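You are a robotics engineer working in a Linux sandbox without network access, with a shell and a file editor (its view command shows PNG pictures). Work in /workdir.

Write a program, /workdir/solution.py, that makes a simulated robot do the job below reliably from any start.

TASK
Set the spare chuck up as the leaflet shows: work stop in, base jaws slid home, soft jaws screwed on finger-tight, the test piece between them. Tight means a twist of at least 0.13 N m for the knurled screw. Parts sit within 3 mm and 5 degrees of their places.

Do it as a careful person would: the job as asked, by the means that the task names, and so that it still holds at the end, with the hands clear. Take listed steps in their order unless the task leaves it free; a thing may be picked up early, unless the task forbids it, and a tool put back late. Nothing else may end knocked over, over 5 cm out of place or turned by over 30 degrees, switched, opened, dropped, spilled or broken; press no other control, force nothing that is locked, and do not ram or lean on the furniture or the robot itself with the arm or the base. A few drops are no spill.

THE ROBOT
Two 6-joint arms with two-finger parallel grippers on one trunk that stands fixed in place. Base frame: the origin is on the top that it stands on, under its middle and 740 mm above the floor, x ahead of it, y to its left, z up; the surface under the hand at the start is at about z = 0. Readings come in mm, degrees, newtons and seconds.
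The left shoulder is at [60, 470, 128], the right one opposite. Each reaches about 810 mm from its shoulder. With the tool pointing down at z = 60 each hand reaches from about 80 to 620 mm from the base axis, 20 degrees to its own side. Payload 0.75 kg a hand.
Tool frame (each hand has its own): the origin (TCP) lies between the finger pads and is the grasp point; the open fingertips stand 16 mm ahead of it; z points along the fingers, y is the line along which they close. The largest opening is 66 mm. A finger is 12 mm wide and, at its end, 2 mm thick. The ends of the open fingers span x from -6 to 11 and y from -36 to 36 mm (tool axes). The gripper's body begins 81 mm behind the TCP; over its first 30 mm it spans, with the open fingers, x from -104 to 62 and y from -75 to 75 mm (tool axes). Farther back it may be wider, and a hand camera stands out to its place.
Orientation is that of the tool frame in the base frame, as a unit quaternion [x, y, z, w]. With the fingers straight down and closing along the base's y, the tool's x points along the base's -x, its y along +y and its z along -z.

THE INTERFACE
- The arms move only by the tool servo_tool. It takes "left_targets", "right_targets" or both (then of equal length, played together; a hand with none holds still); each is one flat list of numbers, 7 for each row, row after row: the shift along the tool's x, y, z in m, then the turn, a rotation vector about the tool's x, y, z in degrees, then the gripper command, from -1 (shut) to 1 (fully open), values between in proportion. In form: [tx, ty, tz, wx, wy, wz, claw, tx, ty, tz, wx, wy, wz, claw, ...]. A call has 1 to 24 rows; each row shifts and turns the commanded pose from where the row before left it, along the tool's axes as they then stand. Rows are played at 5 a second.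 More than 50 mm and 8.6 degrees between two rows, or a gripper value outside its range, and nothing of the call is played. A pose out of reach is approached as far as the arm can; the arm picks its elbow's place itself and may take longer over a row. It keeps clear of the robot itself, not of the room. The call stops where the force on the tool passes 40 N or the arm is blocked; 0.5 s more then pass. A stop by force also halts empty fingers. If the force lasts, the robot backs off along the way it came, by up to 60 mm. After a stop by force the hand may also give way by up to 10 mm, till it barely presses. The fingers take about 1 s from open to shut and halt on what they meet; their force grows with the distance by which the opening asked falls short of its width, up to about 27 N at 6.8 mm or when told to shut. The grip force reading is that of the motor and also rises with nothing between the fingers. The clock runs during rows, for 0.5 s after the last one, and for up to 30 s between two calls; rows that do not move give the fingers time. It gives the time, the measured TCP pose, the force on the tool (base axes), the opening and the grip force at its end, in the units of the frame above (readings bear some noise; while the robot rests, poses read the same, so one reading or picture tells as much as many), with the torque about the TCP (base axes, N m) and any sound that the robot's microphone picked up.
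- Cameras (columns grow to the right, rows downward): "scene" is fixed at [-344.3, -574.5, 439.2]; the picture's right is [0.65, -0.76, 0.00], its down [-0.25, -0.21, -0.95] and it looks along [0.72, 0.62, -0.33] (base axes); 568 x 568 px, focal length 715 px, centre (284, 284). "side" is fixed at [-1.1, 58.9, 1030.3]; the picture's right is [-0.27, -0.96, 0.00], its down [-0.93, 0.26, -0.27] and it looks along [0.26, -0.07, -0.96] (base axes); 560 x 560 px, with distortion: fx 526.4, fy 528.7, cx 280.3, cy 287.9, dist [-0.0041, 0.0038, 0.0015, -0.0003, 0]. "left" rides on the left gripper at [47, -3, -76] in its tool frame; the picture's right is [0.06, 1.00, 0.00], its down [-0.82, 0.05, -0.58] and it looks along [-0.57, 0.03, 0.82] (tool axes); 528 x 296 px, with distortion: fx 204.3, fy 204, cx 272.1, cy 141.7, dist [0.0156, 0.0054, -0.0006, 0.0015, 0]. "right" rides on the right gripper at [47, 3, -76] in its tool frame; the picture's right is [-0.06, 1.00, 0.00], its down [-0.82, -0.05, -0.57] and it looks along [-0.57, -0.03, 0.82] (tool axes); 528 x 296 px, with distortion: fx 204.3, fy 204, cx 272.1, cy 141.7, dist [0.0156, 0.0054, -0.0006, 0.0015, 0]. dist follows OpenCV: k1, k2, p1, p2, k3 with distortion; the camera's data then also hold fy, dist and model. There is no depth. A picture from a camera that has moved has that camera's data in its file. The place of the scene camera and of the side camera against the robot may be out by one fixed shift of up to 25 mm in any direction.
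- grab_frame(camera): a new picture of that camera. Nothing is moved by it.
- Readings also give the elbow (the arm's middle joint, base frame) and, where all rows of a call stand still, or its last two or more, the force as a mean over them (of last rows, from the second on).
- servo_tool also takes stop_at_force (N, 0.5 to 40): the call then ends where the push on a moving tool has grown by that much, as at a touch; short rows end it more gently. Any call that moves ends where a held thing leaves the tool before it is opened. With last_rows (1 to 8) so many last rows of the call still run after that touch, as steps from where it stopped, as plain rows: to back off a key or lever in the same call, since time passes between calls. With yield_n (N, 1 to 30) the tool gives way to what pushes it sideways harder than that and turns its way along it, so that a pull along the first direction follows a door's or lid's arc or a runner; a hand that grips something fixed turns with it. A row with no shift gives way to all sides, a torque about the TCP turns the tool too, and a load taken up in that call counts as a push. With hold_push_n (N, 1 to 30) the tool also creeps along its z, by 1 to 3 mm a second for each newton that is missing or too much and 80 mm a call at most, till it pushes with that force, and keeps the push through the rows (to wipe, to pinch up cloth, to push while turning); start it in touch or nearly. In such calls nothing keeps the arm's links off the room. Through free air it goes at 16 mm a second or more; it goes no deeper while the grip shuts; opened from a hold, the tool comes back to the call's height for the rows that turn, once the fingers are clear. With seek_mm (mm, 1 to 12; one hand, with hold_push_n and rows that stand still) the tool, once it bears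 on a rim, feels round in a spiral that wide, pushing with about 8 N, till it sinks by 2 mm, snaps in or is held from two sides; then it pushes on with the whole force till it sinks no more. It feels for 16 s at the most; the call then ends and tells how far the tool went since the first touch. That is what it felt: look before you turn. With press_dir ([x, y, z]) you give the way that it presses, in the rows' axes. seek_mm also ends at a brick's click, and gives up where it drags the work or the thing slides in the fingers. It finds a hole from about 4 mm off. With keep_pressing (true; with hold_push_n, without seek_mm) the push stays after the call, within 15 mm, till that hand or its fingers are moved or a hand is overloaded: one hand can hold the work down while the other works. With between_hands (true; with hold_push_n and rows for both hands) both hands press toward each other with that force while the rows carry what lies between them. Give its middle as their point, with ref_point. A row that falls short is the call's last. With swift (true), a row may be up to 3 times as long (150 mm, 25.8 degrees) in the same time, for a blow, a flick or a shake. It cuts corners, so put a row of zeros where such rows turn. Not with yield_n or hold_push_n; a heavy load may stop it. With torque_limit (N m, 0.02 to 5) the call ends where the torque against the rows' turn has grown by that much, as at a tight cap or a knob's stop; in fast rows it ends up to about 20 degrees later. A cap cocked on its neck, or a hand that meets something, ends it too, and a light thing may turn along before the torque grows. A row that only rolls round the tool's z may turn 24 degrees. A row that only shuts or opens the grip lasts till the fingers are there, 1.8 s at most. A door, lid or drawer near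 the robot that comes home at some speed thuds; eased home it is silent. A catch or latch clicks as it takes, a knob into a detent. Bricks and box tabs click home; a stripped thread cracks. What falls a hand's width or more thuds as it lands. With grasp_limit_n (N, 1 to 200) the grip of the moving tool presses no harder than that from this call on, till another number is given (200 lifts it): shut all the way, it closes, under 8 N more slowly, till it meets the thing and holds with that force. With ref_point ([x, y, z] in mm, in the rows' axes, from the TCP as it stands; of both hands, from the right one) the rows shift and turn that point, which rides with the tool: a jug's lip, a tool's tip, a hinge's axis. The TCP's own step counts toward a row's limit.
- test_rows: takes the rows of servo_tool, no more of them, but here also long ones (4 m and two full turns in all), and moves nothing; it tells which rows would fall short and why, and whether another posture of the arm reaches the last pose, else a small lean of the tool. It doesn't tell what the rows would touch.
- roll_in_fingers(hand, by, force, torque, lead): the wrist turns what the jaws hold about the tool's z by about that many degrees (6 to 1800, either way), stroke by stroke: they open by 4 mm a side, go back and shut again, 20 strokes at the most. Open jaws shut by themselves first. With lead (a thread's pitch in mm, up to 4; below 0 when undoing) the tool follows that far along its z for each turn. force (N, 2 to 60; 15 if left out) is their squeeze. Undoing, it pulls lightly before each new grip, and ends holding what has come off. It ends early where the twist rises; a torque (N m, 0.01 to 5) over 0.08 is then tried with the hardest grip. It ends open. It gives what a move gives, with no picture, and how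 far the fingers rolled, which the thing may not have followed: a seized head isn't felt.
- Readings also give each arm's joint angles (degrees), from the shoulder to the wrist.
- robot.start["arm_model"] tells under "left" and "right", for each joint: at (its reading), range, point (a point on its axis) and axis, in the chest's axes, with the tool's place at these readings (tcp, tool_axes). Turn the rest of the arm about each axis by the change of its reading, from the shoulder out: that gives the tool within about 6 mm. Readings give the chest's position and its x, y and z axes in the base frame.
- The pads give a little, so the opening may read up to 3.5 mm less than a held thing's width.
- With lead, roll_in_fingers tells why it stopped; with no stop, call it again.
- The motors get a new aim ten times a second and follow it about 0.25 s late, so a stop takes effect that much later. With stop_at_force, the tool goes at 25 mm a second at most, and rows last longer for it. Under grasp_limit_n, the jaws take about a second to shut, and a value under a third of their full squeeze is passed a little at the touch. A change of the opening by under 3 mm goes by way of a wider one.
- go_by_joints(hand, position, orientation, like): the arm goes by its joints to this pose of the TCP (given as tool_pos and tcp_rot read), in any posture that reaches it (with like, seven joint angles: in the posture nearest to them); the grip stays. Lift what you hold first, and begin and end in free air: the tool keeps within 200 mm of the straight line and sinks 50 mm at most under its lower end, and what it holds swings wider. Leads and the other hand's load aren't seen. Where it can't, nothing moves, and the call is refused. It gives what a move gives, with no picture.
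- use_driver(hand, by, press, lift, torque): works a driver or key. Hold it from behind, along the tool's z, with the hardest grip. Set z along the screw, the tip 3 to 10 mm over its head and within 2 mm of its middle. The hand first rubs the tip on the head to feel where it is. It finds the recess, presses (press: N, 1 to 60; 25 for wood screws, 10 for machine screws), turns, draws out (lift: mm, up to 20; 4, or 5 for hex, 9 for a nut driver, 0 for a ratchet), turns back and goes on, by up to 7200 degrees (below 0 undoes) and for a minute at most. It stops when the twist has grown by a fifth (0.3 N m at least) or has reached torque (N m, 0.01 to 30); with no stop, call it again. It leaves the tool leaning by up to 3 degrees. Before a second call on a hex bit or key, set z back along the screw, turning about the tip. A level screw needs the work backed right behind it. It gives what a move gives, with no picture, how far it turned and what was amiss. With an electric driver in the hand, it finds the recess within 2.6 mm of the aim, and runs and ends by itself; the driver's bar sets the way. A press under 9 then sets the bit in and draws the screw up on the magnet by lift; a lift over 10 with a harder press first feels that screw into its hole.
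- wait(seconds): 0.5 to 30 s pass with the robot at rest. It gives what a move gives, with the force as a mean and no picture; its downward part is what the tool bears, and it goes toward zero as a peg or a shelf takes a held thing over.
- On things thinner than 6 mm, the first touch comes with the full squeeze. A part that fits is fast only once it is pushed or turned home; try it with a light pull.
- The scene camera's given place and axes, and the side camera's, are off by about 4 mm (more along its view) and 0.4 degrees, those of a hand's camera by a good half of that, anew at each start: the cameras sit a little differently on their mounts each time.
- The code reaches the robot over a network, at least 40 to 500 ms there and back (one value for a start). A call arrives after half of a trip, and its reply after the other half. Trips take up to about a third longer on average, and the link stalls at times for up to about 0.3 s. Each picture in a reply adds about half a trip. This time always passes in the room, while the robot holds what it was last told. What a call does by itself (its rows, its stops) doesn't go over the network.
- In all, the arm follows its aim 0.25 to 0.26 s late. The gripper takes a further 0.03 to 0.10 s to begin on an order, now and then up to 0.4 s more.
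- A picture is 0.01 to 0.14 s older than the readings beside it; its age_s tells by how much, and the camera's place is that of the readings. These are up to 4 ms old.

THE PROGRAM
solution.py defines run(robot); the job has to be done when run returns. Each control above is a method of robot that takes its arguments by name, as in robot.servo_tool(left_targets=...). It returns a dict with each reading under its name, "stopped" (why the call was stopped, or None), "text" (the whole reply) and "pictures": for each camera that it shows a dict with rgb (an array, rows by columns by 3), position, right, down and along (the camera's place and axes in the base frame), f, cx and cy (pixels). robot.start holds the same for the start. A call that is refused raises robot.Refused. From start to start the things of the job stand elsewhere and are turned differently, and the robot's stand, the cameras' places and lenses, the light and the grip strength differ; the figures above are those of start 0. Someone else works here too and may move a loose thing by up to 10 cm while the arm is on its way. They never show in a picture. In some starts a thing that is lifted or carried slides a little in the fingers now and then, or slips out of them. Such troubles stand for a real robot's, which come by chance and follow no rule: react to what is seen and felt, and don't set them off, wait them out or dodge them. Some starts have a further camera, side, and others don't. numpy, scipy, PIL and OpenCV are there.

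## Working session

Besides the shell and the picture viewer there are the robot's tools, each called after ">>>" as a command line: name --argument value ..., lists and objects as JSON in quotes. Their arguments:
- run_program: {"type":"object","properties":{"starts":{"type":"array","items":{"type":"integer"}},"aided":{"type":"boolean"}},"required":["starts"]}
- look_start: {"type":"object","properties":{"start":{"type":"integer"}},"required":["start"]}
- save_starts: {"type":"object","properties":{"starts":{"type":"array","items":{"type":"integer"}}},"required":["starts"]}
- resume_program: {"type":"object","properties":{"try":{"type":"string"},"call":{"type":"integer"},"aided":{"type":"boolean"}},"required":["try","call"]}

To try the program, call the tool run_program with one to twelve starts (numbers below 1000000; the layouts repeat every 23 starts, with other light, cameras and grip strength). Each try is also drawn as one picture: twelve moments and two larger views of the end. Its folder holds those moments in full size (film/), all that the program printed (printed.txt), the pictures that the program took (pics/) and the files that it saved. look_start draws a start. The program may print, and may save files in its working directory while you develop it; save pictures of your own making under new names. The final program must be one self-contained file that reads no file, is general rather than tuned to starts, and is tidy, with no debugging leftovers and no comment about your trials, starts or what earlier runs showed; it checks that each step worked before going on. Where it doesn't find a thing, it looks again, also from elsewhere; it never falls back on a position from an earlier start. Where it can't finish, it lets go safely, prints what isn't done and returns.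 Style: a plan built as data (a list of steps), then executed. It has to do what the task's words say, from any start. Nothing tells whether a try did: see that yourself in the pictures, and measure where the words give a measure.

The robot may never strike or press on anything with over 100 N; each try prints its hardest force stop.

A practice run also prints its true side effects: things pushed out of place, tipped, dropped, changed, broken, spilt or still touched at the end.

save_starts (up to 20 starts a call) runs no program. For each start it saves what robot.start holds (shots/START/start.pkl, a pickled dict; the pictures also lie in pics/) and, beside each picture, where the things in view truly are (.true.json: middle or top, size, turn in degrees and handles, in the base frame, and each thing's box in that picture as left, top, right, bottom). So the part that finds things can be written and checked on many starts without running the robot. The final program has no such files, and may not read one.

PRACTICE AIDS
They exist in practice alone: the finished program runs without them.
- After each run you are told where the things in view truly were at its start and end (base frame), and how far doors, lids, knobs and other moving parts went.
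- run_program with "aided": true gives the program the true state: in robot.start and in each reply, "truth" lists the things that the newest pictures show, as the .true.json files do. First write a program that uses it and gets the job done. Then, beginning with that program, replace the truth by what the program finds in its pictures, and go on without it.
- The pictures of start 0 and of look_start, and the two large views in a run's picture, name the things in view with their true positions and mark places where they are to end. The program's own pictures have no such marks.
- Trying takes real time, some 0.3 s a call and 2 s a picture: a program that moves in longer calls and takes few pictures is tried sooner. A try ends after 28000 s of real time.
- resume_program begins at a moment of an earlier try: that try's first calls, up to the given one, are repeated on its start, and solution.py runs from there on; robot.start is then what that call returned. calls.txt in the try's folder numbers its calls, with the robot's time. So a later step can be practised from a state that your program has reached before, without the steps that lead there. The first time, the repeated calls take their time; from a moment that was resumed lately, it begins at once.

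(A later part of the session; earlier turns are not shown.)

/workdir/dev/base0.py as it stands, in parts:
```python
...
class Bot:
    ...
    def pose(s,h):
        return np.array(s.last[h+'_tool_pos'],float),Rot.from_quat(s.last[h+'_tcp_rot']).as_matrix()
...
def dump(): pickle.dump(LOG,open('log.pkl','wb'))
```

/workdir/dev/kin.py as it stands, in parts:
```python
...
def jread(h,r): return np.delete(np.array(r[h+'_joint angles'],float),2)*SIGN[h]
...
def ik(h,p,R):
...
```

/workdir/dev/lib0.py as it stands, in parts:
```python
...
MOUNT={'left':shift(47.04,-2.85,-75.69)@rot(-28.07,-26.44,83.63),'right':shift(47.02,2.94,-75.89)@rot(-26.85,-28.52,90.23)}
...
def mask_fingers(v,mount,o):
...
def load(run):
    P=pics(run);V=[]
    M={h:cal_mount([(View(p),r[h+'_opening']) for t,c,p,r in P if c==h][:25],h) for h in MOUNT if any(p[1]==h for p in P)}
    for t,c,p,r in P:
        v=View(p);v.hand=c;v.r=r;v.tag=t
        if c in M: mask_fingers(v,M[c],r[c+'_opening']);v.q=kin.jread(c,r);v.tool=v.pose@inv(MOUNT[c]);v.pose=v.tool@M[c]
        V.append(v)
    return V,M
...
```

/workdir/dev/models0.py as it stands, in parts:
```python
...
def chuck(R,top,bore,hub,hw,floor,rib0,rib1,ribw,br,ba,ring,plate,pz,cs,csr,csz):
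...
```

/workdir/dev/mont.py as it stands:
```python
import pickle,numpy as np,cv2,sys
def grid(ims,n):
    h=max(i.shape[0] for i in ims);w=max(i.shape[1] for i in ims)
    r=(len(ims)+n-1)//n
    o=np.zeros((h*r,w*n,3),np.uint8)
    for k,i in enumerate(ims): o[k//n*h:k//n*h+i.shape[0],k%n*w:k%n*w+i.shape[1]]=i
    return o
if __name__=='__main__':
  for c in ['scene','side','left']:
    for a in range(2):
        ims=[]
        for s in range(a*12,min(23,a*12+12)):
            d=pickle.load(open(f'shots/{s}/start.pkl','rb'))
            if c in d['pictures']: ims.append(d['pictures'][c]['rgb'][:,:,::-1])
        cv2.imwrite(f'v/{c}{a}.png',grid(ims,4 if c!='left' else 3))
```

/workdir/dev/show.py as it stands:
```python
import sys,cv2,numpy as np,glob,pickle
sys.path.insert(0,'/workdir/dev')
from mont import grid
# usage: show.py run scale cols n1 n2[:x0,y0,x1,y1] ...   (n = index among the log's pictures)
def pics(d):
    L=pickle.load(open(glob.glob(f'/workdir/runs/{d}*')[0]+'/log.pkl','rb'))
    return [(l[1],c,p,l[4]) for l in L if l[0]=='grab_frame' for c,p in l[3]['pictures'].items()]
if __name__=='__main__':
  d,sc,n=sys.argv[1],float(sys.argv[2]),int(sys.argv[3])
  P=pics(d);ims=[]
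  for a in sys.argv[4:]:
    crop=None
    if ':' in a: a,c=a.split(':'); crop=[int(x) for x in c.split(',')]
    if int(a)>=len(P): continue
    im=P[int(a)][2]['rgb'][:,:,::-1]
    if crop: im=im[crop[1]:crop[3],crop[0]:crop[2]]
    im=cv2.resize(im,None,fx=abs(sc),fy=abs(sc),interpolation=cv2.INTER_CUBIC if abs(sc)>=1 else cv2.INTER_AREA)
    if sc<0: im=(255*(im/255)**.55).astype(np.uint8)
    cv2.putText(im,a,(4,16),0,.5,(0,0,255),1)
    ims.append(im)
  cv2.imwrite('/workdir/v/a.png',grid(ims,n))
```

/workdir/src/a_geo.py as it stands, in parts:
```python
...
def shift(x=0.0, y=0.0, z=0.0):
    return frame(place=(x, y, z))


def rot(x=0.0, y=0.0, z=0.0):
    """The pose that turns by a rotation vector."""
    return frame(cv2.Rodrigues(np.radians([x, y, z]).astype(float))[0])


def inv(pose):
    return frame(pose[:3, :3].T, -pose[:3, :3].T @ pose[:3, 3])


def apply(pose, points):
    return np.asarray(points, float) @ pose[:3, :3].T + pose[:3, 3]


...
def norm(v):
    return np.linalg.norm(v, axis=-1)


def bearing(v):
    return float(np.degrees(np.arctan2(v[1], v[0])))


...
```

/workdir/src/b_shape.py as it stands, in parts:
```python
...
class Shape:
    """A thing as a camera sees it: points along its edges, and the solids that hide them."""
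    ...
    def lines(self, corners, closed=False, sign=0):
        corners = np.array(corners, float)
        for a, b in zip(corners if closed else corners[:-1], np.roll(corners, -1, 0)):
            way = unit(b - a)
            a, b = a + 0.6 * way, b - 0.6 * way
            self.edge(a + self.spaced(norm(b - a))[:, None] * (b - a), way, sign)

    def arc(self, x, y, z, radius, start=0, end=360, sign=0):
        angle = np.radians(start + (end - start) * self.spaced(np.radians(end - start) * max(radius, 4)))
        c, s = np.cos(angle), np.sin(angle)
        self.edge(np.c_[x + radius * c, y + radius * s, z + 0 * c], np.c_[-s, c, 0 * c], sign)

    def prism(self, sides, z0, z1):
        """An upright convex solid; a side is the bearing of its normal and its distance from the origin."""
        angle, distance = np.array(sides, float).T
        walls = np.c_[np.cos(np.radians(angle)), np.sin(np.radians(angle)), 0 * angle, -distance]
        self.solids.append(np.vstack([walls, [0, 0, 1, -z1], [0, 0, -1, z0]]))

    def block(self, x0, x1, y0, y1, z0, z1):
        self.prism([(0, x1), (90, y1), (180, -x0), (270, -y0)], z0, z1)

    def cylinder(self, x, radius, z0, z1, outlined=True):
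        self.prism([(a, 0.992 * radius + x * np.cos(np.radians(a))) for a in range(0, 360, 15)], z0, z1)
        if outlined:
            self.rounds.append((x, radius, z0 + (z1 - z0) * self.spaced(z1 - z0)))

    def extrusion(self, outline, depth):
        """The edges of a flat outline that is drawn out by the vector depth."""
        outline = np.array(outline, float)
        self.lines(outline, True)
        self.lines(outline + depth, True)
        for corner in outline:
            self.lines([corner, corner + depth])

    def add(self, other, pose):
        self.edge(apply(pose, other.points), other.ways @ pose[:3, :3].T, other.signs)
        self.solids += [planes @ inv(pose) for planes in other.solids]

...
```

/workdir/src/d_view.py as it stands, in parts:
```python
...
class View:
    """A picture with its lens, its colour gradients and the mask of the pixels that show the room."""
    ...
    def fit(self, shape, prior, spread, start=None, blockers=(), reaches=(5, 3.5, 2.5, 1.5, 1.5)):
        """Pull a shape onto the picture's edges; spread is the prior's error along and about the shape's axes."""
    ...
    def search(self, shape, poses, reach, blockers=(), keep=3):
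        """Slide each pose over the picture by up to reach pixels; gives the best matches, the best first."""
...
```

```bash
cd /workdir/dev; cat > f8.py <<'E'
from lib0 import *
np.set_printoptions(precision=1,floatmode='fixed',sign=' ')
V5,M=load('005')
cams,PA,objs=pickle.load(open('f5.pkl','rb'));S=chuck(**PA['ch']);CK=objs['0c'][1]
L=pickle.load(open('../runs/006_start0/log.pkl','rb'));h='left'
for l in L:
    r=l[3]
    if len(l)>5: print('\n',l[1],r['time'],np.array(r[h+'_tool_pos']),r[h+'_tool_pos']-l[5][0],kin.jread(h,r)-kin.ik(h,*l[5]),r[h+'_contact_force'],r['stopped'] or '',end='')
    if l[0]=='grab_frame':
        v=View(r['pictures'][h]);mask_fingers(v,M[h],l[4][h+'_opening']);tool=v.pose@inv(MOUNT[h]);pr=inv(tool@M[h])@CK
        f=v.fit(S,pr,[20,20,20,5,5,5],v.search(S,[pr],30)[0],reaches=(8,6,5,4,3,2,1.5,1.5));T=CK@inv(f.pose)@inv(M[h])
        print(' |',round(f.share,2),T[:3,3],kin.ik(h,T[:3,3],T[:3,:3])-kin.ik(h,tool[:3,3],tool[:3,:3]),end='')
E
python3 f8.py
```

```text
 wait 2.8 [ 288.8   49.3  139.0] [ -1.2  -0.7 -11.0] [-0.2  1.5 -0.2  0.2  0.4 -0.1] [3.4, -4.5, 0.4] 
 wait 4.0 [ 288.8   49.5  139.2] [ -1.2  -0.5 -10.8] [-0.2  1.4 -0.2  0.2  0.3 -0.1] [2.0, -4.3, 1.8] 
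 wait 5.3 [ 288.9   49.6  139.3] [ -1.1  -0.4 -10.7] [-0.2  1.4 -0.2  0.2  0.3 -0.1] [2.7, -5.1, 1.2] 
 wait 6.5 [ 289.1   49.5  139.2] [ -0.9  -0.5 -10.8] [-0.2  1.4 -0.1  0.2  0.3 -0.1] [2.9, -4.5, 0.1] 
 wait 7.7 [ 289.2   49.6  139.4] [ -0.8  -0.4 -10.6] [-0.2  1.3 -0.1  0.2  0.3 -0.1] [4.1, -4.5, 0.3] 
 wait 8.9 [ 289.2   49.7  139.6] [ -0.8  -0.3 -10.4] [-0.2  1.3 -0.1  0.2  0.3 -0.1] [2.5, -4.6, 0.9] 
 zero 9.8 [ 289.1   50.0  140.1] [-0.9  0.0 -9.9] [-0.2  1.2 -0.1  0.2  0.3 -0.1] [2.3, -3.6, -0.3] 
 zero 10.7 [ 289.1   50.0  140.3] [-0.9  0.0 -9.7] [-0.2  1.2 -0.1  0.2  0.3 -0.1] [2.5, -4.1, 0.5] 
 zero 11.7 [ 289.2   50.1  140.4] [-0.8  0.1 -9.6] [-0.2  1.2  0.0  0.2  0.2 -0.1] [1.8, -4.1, 0.6] 
 zero 12.6 [ 289.2   50.1  140.6] [-0.8  0.1 -9.4] [-0.2  1.2  0.0  0.2  0.2 -0.1] [2.1, -3.8, -0.7] 
 zero 13.5 [ 289.3   50.2  140.7] [-0.7  0.2 -9.3] [-0.2  1.1  0.0  0.2  0.2 -0.1] [2.4, -3.6, -0.7] 
 zero 14.4 [ 289.4   50.2  140.8] [-0.6  0.2 -9.2] [-0.1  1.1  0.0  0.2  0.2 -0.1] [2.0, -3.0, 0.5] 
 tiny 15.2 [ 289.4   50.3  141.0] [-0.6  0.3 -9.0] [-0.1  1.1  0.0  0.2  0.2 -0.1] [1.6, -3.4, -0.5] 
 tiny 16.2 [ 289.4   50.3  141.2] [-0.6  0.3 -8.8] [-0.1  1.1  0.0  0.2  0.2 -0.1] [0.9, -2.6, 0.5] 
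 tiny 17.1 [ 289.4   50.2  141.4] [-0.6  0.2 -8.6] [-0.1  1.0  0.0  0.2  0.2 -0.1] [2.3, -2.6, 0.1] 
 tiny 18.0 [ 289.5   50.2  141.6] [-0.5  0.2 -8.4] [-0.1  1.0  0.0  0.2  0.2 -0.1] [1.1, -2.5, 0.0] 
 tiny 18.9 [ 289.5   50.3  141.8] [-0.5  0.3 -8.2] [-0.1  1.0  0.0  0.2  0.2 -0.1] [2.1, -1.9, -0.4] 
 tiny 19.9 [ 289.5   50.3  141.9] [-0.5  0.3 -8.1] [-0.1  1.0  0.0  0.2  0.2 -0.1] [1.2, -2.4, -1.2] 
 tiny 20.8 [ 289.5   50.3  142.0] [-0.5  0.3 -8.0] [-0.1  0.9  0.0  0.2  0.2 -0.1] [1.5, -2.0, 0.2] 
 tiny 21.6 [ 289.6   50.3  142.2] [-0.4  0.3 -7.8] [-0.1  0.9  0.0  0.2  0.2 -0.1] [0.6, -2.3, -0.3] 
 tiny 22.5 [ 289.6   50.3  142.3] [-0.4  0.3 -7.7] [-0.1  0.9  0.0  0.2  0.2 -0.1] [1.6, -1.7, 0.6] 
 tiny 23.4 [ 289.7   50.6  142.4] [-0.3  0.6 -7.6] [-0.1  0.9  0.0  0.2  0.2 -0.1] [1.1, -2.4, -0.4] 
 tiny 24.3 [ 289.7   50.6  142.5] [-0.3  0.6 -7.5] [-0.1  0.9  0.0  0.2  0.2 -0.1] [0.6, -2.2, -0.3] 
 tiny 25.2 [ 289.8   50.6  142.7] [-0.2  0.6 -7.3] [-0.1  0.8  0.0  0.2  0.2 -0.1] [2.0, -1.9, 0.2] 
 tiny10 27.9 [ 289.8   50.4  143.2] [-0.1  0.4 -6.8] [-0.1  0.8  0.1  0.2  0.2 -0.1] [1.4, -2.0, -1.2] 
 tiny10 30.7 [ 289.8   50.5  143.7] [-0.2  0.5 -6.3] [-0.1  0.7  0.1  0.2  0.1 -0.1] [1.1, -2.3, -1.2] 
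 tiny10 33.4 [ 289.8   50.8  144.0] [-0.1  0.8 -6.0] [-0.1  0.7  0.1  0.2  0.1 -0.1] [1.1, -1.2, 0.5] 
 tiny10 36.1 [ 289.8   50.8  144.4] [-0.2  0.8 -5.6] [-0.1  0.6  0.1  0.2  0.1 -0.1] [0.3, -1.5, -0.4] 
 tiny10 38.8 [ 289.8   50.5  144.7] [-0.1  0.5 -5.3] [-0.1  0.6  0.1  0.2  0.1 -0.1] [-0.3, -3.0, -0.4] 
 tiny10 41.5 [ 289.9   50.6  145.0] [-0.1  0.6 -5.0] [-0.1  0.5  0.1  0.2  0.1 -0.1] [0.7, -2.2, 0.9] 
 x1 42.4 [ 289.9   50.6  145.1] [ 0.9  0.6 -4.9] [-0.0  0.6 -0.0  0.2  0.1 -0.0] [0.5, -1.8, 0.1] 
 x1 43.3 [ 289.7   50.6  145.1] [ 1.7  0.6 -4.9] [ 0.1  0.7 -0.2  0.2  0.2  0.1] [1.6, -3.4, 0.8] 
 x1 44.2 [ 289.5   50.6  145.1] [ 2.5  0.6 -4.9] [ 0.2  0.8 -0.3  0.2  0.3  0.2] [2.0, -2.7, 0.7] 
 x1 45.1 [ 288.4   50.0  145.3] [ 2.4  0.0 -4.7] [ 0.1  0.9 -0.4  0.2  0.3  0.2] [1.0, -1.2, 0.7] 
 x1 46.0 [ 287.5   50.7  143.6] [ 2.5  0.7 -6.4] [ 0.2  0.9 -0.3  0.2  0.3  0.2] [2.0, -4.3, 1.4] 
 x1 46.9 [ 286.4   50.4  143.8] [ 2.4  0.4 -6.2] [ 0.1  1.0 -0.5  0.2  0.3  0.1] [1.5, -3.1, 0.9] 
 x1 47.8 [ 284.9   50.3  143.0] [ 1.9  0.3 -7.0] [ 0.1  1.1 -0.3  0.2  0.4  0.1] [2.9, -4.2, 1.1] 
 x1 48.7 [ 284.1   50.0  143.0] [ 2.1  0.0 -7.0] [ 0.1  1.2 -0.5  0.2  0.5  0.1] [2.5, -3.6, 0.7] 
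 x-5 50.4 [ 284.9   50.7  143.2] [-2.1  0.7 -6.8] [-0.3  0.6  0.3  0.2  0.2 -0.3] [0.0, 0.3, -0.5] 
 x-5 52.1 [ 290.1   49.7  148.2] [-1.9 -0.3 -1.8] [-0.3  0.1  0.2  0.2  0.1 -0.3] [-1.6, 3.1, -1.2] 
 x-5 53.8 [ 294.7   50.7  150.9] [-2.3  0.7  0.9] [-0.3 -0.5  0.5  0.2 -0.2 -0.2] [-1.6, 3.0, -1.8] 
 x-5 55.5 [ 299.9   51.2  154.9] [-2.1  1.2  4.9] [-0.3 -0.9  0.6  0.2 -0.1 -0.3] [-2.4, 4.0, -1.6] 
 x-5 57.2 [ 304.9   50.9  155.6] [-2.1  0.9  5.6] [-0.3 -0.9  0.4  0.2 -0.1 -0.3] [-2.3, 3.6, -2.2] 
 x-5 58.9 [ 309.6   51.0  155.1] [-2.4  1.0  5.1] [-0.3 -1.0  0.5  0.2 -0.1 -0.2] [-2.6, 4.7, -1.6] 
 wait 60.1 [ 309.8   50.9  155.2] [-2.2  0.9  5.2] [-0.3 -0.9  0.5  0.2 -0.1 -0.2] [-2.1, 3.9, -1.4] 
 wait 61.3 [ 309.9   50.8  155.2] [-2.1  0.8  5.2] [-0.3 -0.9  0.4  0.2 -0.1 -0.2] [-2.5, 4.6, -1.2] 
 wait 62.5 [ 310.1   50.8  155.3] [-1.9  0.8  5.3] [-0.3 -0.9  0.4  0.2 -0.0 -0.2] [-2.2, 3.3, 0.1] 
 wait 63.7 [ 310.4   50.7  155.4] [-1.6  0.7  5.4] [-0.2 -0.9  0.3  0.2 -0.0 -0.2] [-2.0, 3.6, -1.6]  | 0.8 [ 326.7   44.5  121.7] [-0.3 -1.1  1.7 -0.5 -2.9  0.5]
 down 68.1 [ 300.7   50.9   97.1] [ 0.7  0.9 -8.9] [ 0.1  1.2 -0.3 -0.0  0.3  0.2] [2.9, -5.0, 0.0]  | 0.82 [ 298.4   46.1   98.5] [-0.2 -1.2  1.8 -0.7 -3.2  1.0]
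 down 69.9 [ 300.7   51.0   94.5] [ 0.7  1.0 -7.5] [ 0.1  0.9 -0.1  0.1  0.1  0.2] [2.6, -3.6, 0.9]  | 0.82 [ 298.2   46.1   95.8] [-0.3 -1.2  1.8 -0.6 -3.3  1.0]
 down 71.7 [ 300.7   50.7   93.1] [ 0.7  0.7 -4.9] [ 0.1  0.7 -0.2  0.1  0.3  0.2] [1.6, -2.7, 0.1]  | 0.8 [ 298.4   45.8   94.5] [-0.3 -1.1  1.7 -0.6 -3.2  0.9]
 down 73.5 [ 300.8   50.4   91.3] [ 0.8  0.4 -2.7] [ 0.1  0.5 -0.3  0.1  0.3  0.2] [2.2, -3.9, 0.9]  | 0.83 [ 298.5   45.5   92.8] [-0.2 -1.2  1.7 -0.7 -3.2  1.1]
 down 75.3 [ 300.8   50.3   89.0] [ 0.8  0.3 -1.0] [ 0.1  0.2 -0.2  0.1  0.2  0.2] [1.7, -2.3, 0.3]  | 0.84 [ 298.5   45.4   90.4] [-0.2 -1.2  1.7 -0.7 -3.2  1.1]
 down 77.1 [ 300.7   50.1   86.6] [ 0.7  0.1  0.6] [ 0.1  0.0 -0.2  0.1  0.2  0.2] [0.6, -2.4, 0.4]  | 0.81 [ 298.5   45.3   88.1] [-0.2 -1.2  1.8 -0.7 -3.3  1.1]
 down 78.9 [ 301.0   49.6   85.4] [ 1.0 -0.4  3.4] [ 0.1 -0.2 -0.3  0.1  0.3  0.2] [0.2, -1.2, 5.8]  | 0.82 [ 298.7   44.6   86.9] [-0.3 -1.1  1.6 -0.7 -3.1  1.0]
 down 80.8 [ 301.0   49.6   85.5] [ 1.0 -0.4  7.5] [ 0.1 -0.6 -0.5  0.1  0.6  0.2] [0.1, -1.7, 11.5]  | 0.81 [ 298.6   44.5   87.0] [-0.3 -1.2  1.7 -0.7 -3.2  1.0]
 down 82.6 [ 301.0   49.6   85.6] [ 1.0 -0.4 11.6] [ 0.1 -1.1 -0.5  0.1  0.8  0.2] [0.3, 0.1, 14.6]  | 0.79 [ 298.6   44.5   87.1] [-0.3 -1.1  1.7 -0.6 -3.2  1.0]
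 down 84.4 [ 300.9   49.5   85.7] [ 0.9 -0.5 15.7] [ 0.1 -1.5 -0.6  0.1  0.9  0.1] [-1.2, 1.5, 18.3]  | 0.81 [ 298.6   44.5   87.3] [-0.3 -1.1  1.7 -0.7 -3.2  1.1]
 down 86.2 [ 300.9   49.5   85.9] [ 0.9 -0.5 19.9] [-0.0 -2.1 -0.6  0.1  1.1  0.1] [-2.7, 4.7, 21.6]  | 0.81 [ 298.5   44.4   87.5] [-0.3 -1.1  1.6 -0.7 -3.1  1.1]
 down 88.0 [ 301.0   49.6   85.9] [ 1.0 -0.4 23.9] [-0.0 -2.5 -0.7  0.2  1.3 -0.0] [-2.8, 6.2, 25.5]  | 0.8 [ 298.5   44.3   87.6] [-0.3 -1.1  1.6 -0.6 -3.1  1.0]
 up 90.2 [ 301.0   49.8   85.9] [ 1.0 -0.2 17.9] [-0.0 -2.1 -0.0  0.2  0.3 -0.0] [-4.2, 8.4, 14.5]  | 0.82 [ 298.5   44.5   87.6] [-0.3 -1.1  1.7 -0.7 -3.2  1.1]
 up 92.6 [ 301.0   50.0   85.7] [  1.0   0.0  11.7] [-0.0 -1.5  0.2  0.2 -0.0 -0.0] [-2.7, 5.5, 6.1]  | 0.8 [ 298.5   44.7   87.4] [-0.3 -1.1  1.7 -0.6 -3.2  1.0]
 up 94.7 [ 300.5   50.4   85.7] [ 0.5  0.4  5.7] [-0.0 -0.9  0.4  0.2 -0.4 -0.0] [-1.4, 3.3, 0.1]  | 0.81 [ 298.3   45.3   87.2] [-0.3 -1.1  1.7 -0.7 -3.2  1.0]
 up 96.9 [ 300.2   51.2   87.8] [ 0.2  1.2  1.8] [-0.0 -0.6  0.6  0.2 -0.3 -0.0] [-3.2, 3.6, -0.6]  | 0.77 [ 297.7   46.2   89.2] [-0.3 -1.1  1.7 -0.6 -3.1  0.8]
 up 99.1 [ 300.0   51.2   91.4] [ 0.0  1.2 -0.6] [-0.0 -0.2  0.5  0.2 -0.3 -0.0] [-1.4, 3.3, -2.0]  | 0.8 [ 297.8   46.4   92.8] [-0.3 -1.2  1.7 -0.7 -3.2  1.0]
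 up 101.2 [ 299.7   51.9   93.6] [-0.3  1.9 -4.4] [-0.0  0.1  0.8  0.2 -0.4 -0.0] [-0.8, 1.6, -1.7]  | 0.8 [ 297.5   46.9   95.7] [-0.3 -1.2  1.7 -0.6 -3.2  0.8]
 up 103.4 [ 299.9   51.4   98.5] [-0.1  1.4 -5.5] [-0.0  0.4  0.5  0.2 -0.4 -0.0] [-1.7, 2.7, -1.9]  | 0.81 [ 297.7   46.7   99.8] [-0.3 -1.2  1.7 -0.7 -3.2  1.0]
 up 105.6 [ 299.7   51.5  102.3] [-0.3  1.5 -7.7] [-0.0  0.6  0.5  0.2 -0.4 -0.0] [-1.6, 1.4, -2.4]  | 0.8 [ 297.7   46.8  103.8] [-0.2 -1.2  1.8 -0.7 -3.2  1.0]
```

```bash
cd /workdir
cat > src/c_models.py <<'E'
# ---------------------------------------------------------------- the things of the job
# Each has its origin in the middle of its foot. The -x end of a jaw faces the chuck's axis.

CHUCK_RADIUS, CHUCK_TOP, SLOT_FLOOR = 80.0, 70.0, 48.3
SLOTS = (180, 60, -60)
BASE_TOP, BASE_HOME, THREAD_X = 33.8, 61.0, 3.0
SOFT_LOW, SOFT_TOP, SOFT_HOLE_X = 13.9, 29.85, 5.3
SHANK, SCREW_TOP = 19.0, 41.0
SPIGOT, STOP_TOP, RING_TOP = 18.0, 33.7, 48.0
HOLDER_TOP, HOLDER_PITCH = 24.0, 50.0
FINGER_EDGE = np.array([(19.13, 23.91, -35), (8.71, 0.77, 17.57), (-0.99, 0.12, 15.93), (-19.01, 5.01, -35)])
FINGER_HUMP = np.array([(30.6, 5, -50.6), (30.6, 15, -50.6)])


def chuck_shape():
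    rim, hub, wall, rib, top = CHUCK_RADIUS, 29.9, 10.5, 7.5, CHUCK_TOP
    rim_gap, hub_gap = np.degrees(np.arcsin([wall / rim, wall / hub]))
    third = Shape(2.5)
    third.arc(0, 0, top, rim, rim_gap + 1, 119 - rim_gap)
    third.arc(0, 0, top, hub, 3 - hub_gap, hub_gap - 3)
    third.arc(0, 0, SLOT_FLOOR, rim, 1 - rim_gap, rim_gap - 1)
    third.prism([(-90, -wall), (210, -wall)] + [(a, rim - 0.25) for a in range(12, 109, 8)], SLOT_FLOOR - 1, top)
    profile = [(hub, wall, top), (rim, wall, top), (rim, wall, 61.5), (rim, rib, 61.5), (rim, rib, 58.4),
               (rim, wall, 58.4), (rim, wall, SLOT_FLOOR)]
    for side in (-1, 1):
        for line in (profile, [(hub, rib, 61.5), (rim, rib, 61.5)]):
            third.lines([(np.sqrt(r * r - y * y), side * y, z) for r, y, z in line])
        third.arc(46.24, side * 41.66, top, 6.54, sign=-1)
    shape = Shape(2.5)
    for slot in SLOTS:
        shape.add(third, rot(z=slot))
    shape.arc(0, 0, top, 20.43)
    shape.cylinder(0, hub, SLOT_FLOOR - 1, top, outlined=False)
    shape.cylinder(0, rim, 12, SLOT_FLOOR, outlined=False)
    return shape


def base_shape():
    shape = Shape()
    half = [(9.93, 0.2), (9.93, 9.5), (6.5, 9.5), (6.5, 14.6), (9.93, 14.6), (9.93, BASE_TOP)]
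    shape.extrusion([(-30.8, y, z) for y, z in half] + [(-30.8, -y, z) for y, z in half[::-1]], (61.6, 0, 0))
    for y, z0, z1 in ((9.93, 0.2, 9.5), (6.5, 1, 20), (9.93, 14.6, BASE_TOP)):
        shape.block(-30.8, 30.8, -y, y, z0, z1)
    shape.step = 1.0
    shape.arc(THREAD_X, 0, BASE_TOP, 4.85)
    shape.lines([(-4.55, -4.25, BASE_TOP), (-4.55, 4.25, BASE_TOP), (-17.4, 0, BASE_TOP)], True, 1)
    for x in (-22, 22):
        shape.cylinder(x, 2.9, BASE_TOP, 39.3)
        shape.arc(x, 0, 39.6, 2.9)
    return shape


def soft_shape():
    shape = Shape()
    side = [(-31.45, 0.2), (31.45, 0.2), (31.45, SOFT_LOW), (-12, SOFT_LOW), (-12, SOFT_TOP), (-31.45, SOFT_TOP)]
    shape.extrusion([(x, -12.05, z) for x, z in side], (0, 24.1, 0))
    shape.block(-31.45, 31.45, -12.05, 12.05, 0.2, SOFT_LOW)
    shape.block(-31.45, -12, -12.05, 12.05, 0.2, SOFT_TOP)
    shape.step = 1.0
    shape.arc(SOFT_HOLE_X, 0, SOFT_LOW, 5.38, sign=-1)
    shape.arc(24.37, 0, SOFT_LOW, 3.1, sign=-1)
    return shape


def stop_shape():
    shape = Shape()
    for z, radius in ((STOP_TOP, 23.7), (SPIGOT + 0.2, 23.7), (0.7, 19.3)):
        shape.arc(0, 0, z, radius)
    shape.cylinder(0, 23.8, SPIGOT + 0.2, STOP_TOP - 0.3)
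    shape.cylinder(0, 19.4, 1.2, SPIGOT + 1)
    return shape


def ring_shape():
    shape = Shape()
    shape.arc(0, 0, 46.9, 26.55)
    shape.arc(0, 0, 47.0, 20.0, sign=-1)
    shape.arc(0, 0, 1.0, 26.5)
    shape.cylinder(0, 26.5, 1.0, 46.9)
    return shape


def screw_shape():
    shape = Shape(1.0)
    shape.arc(0, 0, SCREW_TOP, 8.75)
    shape.arc(0, 0, SCREW_TOP, 3.8)
    shape.arc(0, 0, SHANK + 0.2, 8.9)
    shape.cylinder(0, 8.9, SHANK + 0.2, SCREW_TOP - 0.3)
    shape.cylinder(0, 4.7, 1.0, SHANK + 1)
    shape.arc(0, 0, 0.7, 4.7)
    return shape


def holder_shape():
    shape = Shape(2.5)
    shape.extrusion([(-75, -20, 0.3), (75, -20, 0.3), (75, 20, 0.3), (-75, 20, 0.3)], (0, 0, HOLDER_TOP - 0.5))
    shape.block(-75, 75, -20, 20, 0.3, HOLDER_TOP - 0.2)
    return shape


def finger_points(points, side, opening):
    return (points + (0, opening / 2, 0)) * (1, side, 1)


def fingers_shape(opening):
    shape = Shape()
    for side in (-1, 1):
        shape.lines(finger_points(FINGER_EDGE, side, opening), sign=-side)
    return shape


E
cat > dev/f9.py <<'E'
from lib0 import *
exec(open('../src/c_models.py').read())
import json,time
S={'base jaw':base_shape(),'soft jaw':soft_shape(),'screw holder':holder_shape(),'test piece':ring_shape()};C=chuck_shape()
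out={}
for s in range(23):
    d=pickle.load(open(f'../shots/{s}/start.pkl','rb'));R=[]
    for cam in ('scene','side'):
        v=View(d['pictures'][cam]);t0=time.time()
        c=v.search(C,[inv(v.pose)@shift(x,y)@rot(z=a) for x in (170,260,350) for y in (-50,30,110) for a in (-10,0,10)],50)
        f=max((v.fit(C,p,[30,30,30,.5,.5,10]) for p in c),key=lambda f:f.share)
        # camera shift from parts
        A=[];B=[]
        for t in json.load(open(f'../shots/{s}/pics/000_{cam}.true.json'))['things']:
            if t['name'] in S:
                X=inv(v.pose)@shift(*t['centre'][:2])@rot(z=t['yaw']);c=v.search(S[t['name']],[X],20)
                if not c: continue
                g=v.fit(S[t['name']],X,[20,20,20,.5,.5,1],c[0])
                if g.share>.6:
                    W=apply(v.pose@g.pose,(0,0,20));e=v.pose[:3,3];W=e+(W-e)*(20-e[2])/(W-e)[2];A.append(W[:2]-t['centre'][:2])
        T=v.pose@f.pose;W=apply(T,(0,0,70));e=v.pose[:3,3];W=e+(W-e)*(70-e[2])/(W-e)[2]
        R.append((f.share,W[:2]-np.median(A,0),bearing(T[:,0]),np.median(A,0)))
    b=R[1] if R[1][0]>.55 else R[0];out[s]=(*b[1],b[2])
    print(s,*[f'{r[0]:.2f} {r[1].round()} {r[2]:.1f} sh{r[3].round()}' for r in R],' dL %.0f dR %.0f'%(norm(b[1]-(60,470)),norm(b[1]-(60,-470))))
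pickle.dump(out,open('chucks.pkl','wb'))
E
cd dev; time python3 f9.py
```

```text
0 0.81 [281.  46.] 0.4 sh[-19. -12.] 0.68 [284.  47.] 0.1 sh[0. 2.]  dL 479 dR 564
1 0.81 [186.  56.] -0.1 sh[-33. -51.] 0.83 [184.  47.] 0.2 sh[-8.  1.]  dL 441 dR 531
2 0.69 [282.  88.] 0.3 sh[-24. -24.] 0.77 [284.  97.] 0.2 sh[-5. 14.]  dL 436 dR 610
3 0.71 [286.  39.] 0.3 sh[ -1. -26.] 0.51 [284.  47.] 0.2 sh[-10.   6.]  dL 487 dR 557
4 0.80 [327. -19.] -0.4 sh[-44. -31.] 0.76 [335.  -0.] 0.1 sh[6. 3.]  dL 545 dR 544
5 0.82 [235. -24.] -0.0 sh[ -1. -40.] 0.84 [235.   3.] 0.2 sh[ -9. -23.]  dL 498 dR 504
6 0.58 [175.  81.] -0.1 sh[-47. -27.] 0.84 [184. 100.] 0.2 sh[-3. -5.]  dL 390 dR 583
7 0.78 [285.  -6.] -0.3 sh[ -4. -13.] 0.69 [285.  -2.] -0.1 sh[-5.  7.]  dL 523 dR 519
8 0.72 [328.  87.] 0.5 sh[-26. -13.] 0.43 [335.  99.] 0.5 sh[2. 1.]  dL 467 dR 618
9 0.74 [182. -64.] 0.3 sh[ -8. -27.] 0.68 [185. -50.] 0.2 sh[-5.  3.]  dL 535 dR 438
10 0.83 [331.  46.] 0.2 sh[-34. -24.] 0.31 [336.  48.] 0.1 sh[-4.  4.]  dL 503 dR 583
11 0.88 [281.  -2.] 0.1 sh[-17. -26.] 0.80 [285.   1.] 0.2 sh[-1.  2.]  dL 520 dR 521
12 0.64 [235.  38.] -0.2 sh[ 13. -16.] 0.86 [234.  46.] 0.1 sh[4. 7.]  dL 458 dR 545
13 0.83 [281.  97.] -0.1 sh[-17. -31.] 0.81 [285.  98.] 0.2 sh[1. 4.]  dL 434 dR 611
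14 0.82 [232.  47.] 0.2 sh[-31. -21.] 0.84 [235.  47.] -0.2 sh[-8.  1.]  dL 458 dR 546
15 0.83 [236.  58.] 0.5 sh[-1. 41.] 0.82 [233.  48.] -0.0 sh[-7. -0.]  dL 457 dR 546
16 0.81 [286.  40.] -0.1 sh[  7. -23.] 0.79 [284.  45.] 0.3 sh[-9. -1.]  dL 480 dR 562
17 0.83 [332.  97.] 0.1 sh[-15. -22.] 0.40 [335. 100.] 0.1 sh[-1.  4.]  dL 462 dR 629
18 0.69 [232.  42.] 0.0 sh[-15. -18.] 0.83 [234.  48.] -0.2 sh[ 1. -1.]  dL 456 dR 547
19 0.75 [233.  93.] 0.1 sh[-11. -13.] 0.83 [235. 100.] 0.4 sh[-3. -3.]  dL 409 dR 596
20 0.81 [182. -10.] 0.3 sh[-22. -11.] 0.81 [184.  -0.] -0.3 sh[-5.  0.]  dL 486 dR 486
21 0.82 [233.  40.] 0.1 sh[-26. -19.] 0.84 [234.  48.] -0.2 sh[-4.  5.]  dL 456 dR 547
22 0.88 [334.  53.] -0.2 sh[14. 20.] 0.44 [334.  50.] 0.1 sh[-0.  1.]  dL 499 dR 591
real	0m23.813s
user	0m46.604s
sys	0m0.384s
```

```bash
cd /workdir && ls -la . src dev runs
```

```text
.:
total 48
drwxr-xr-x  9 agent agent 4096 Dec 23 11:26 .
drwxr-xr-x 22 root  root  4096 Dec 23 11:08 ..
drwxr-xr-x  2 agent agent 4096 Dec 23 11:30 dev
drwxr-xr-x  2 agent agent 4096 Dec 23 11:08 pics
drwxr-xr-x  6 agent agent 4096 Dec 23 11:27 runs
drwxr-xr-x 25 agent agent 4096 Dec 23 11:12 shots
-rw-r--r--  1 agent agent 4304 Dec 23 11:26 solution.py
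drwxr-xr-x  2 agent agent 4096 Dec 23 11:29 src
drwxr-xr-x  3 agent agent 4096 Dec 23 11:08 start0
drwxr-xr-x  2 agent agent 4096 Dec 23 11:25 v

dev:
total 120
drwxr-xr-x 2 agent agent  4096 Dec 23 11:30 .
drwxr-xr-x 9 agent agent  4096 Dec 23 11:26 ..
-rw-r--r-- 1 agent agent  1943 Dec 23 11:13 base0.py
-rw-r--r-- 1 agent agent  1275 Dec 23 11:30 chucks.pkl
-rw-r--r-- 1 agent agent   945 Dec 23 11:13 e1.py
-rw-r--r-- 1 agent agent   937 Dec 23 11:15 e2.py
-rw-r--r-- 1 agent agent  2335 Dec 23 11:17 e3.py
-rw-r--r-- 1 agent agent  1057 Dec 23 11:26 e4.py
-rw-r--r-- 1 agent agent   882 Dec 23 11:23 f1.py
-rw-r--r-- 1 agent agent  1599 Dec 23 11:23 f2.py
-rw-r--r-- 1 agent agent  3448 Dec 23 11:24 f3.pkl
-rw-r--r-- 1 agent agent   819 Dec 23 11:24 f3.py
-rw-r--r-- 1 agent agent  6067 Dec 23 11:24 f4.pkl
-rw-r--r-- 1 agent agent  1262 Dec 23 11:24 f4.py
-rw-r--r-- 1 agent agent 12711 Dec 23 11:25 f5.pkl
-rw-r--r-- 1 agent agent  2075 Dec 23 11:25 f5.py
-rw-r--r-- 1 agent agent  1444 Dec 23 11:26 f6.py
-rw-r--r-- 1 agent agent   450 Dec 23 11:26 f7.py
-rw-r--r-- 1 agent agent   819 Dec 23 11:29 f8.py
-rw-r--r-- 1 agent agent  1515 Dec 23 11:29 f9.py
-rw-r--r-- 1 agent agent  1484 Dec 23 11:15 kin.py
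-rw-r--r-- 1 agent agent  4934 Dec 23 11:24 lib0.py
-rw-r--r-- 1 agent agent  2897 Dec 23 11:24 models0.py
-rw-r--r-- 1 agent agent   631 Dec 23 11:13 mont.py
-rw-r--r-- 1 agent agent   987 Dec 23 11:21 show.py

runs:
total 24
drwxr-xr-x 6 agent agent 4096 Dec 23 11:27 .
drwxr-xr-x 9 agent agent 4096 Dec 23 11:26 ..
drwxr-xr-x 4 agent agent 4096 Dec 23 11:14 003_start0
drwxr-xr-x 4 agent agent 4096 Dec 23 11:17 004_start0
drwxr-xr-x 4 agent agent 4096 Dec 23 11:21 005_start0
drwxr-xr-x 4 agent agent 4096 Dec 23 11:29 006_start0

src:
total 36
drwxr-xr-x 2 agent agent 4096 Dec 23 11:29 .
drwxr-xr-x 9 agent agent 4096 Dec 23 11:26 ..
-rw-r--r-- 1 agent agent 1520 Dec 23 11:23 a_geo.py
-rw-r--r-- 1 agent agent 4304 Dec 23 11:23 b_shape.py
-rw-r--r-- 1 agent agent 4201 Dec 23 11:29 c_models.py
-rw-r--r-- 1 agent agent 7330 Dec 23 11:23 d_view.py
```

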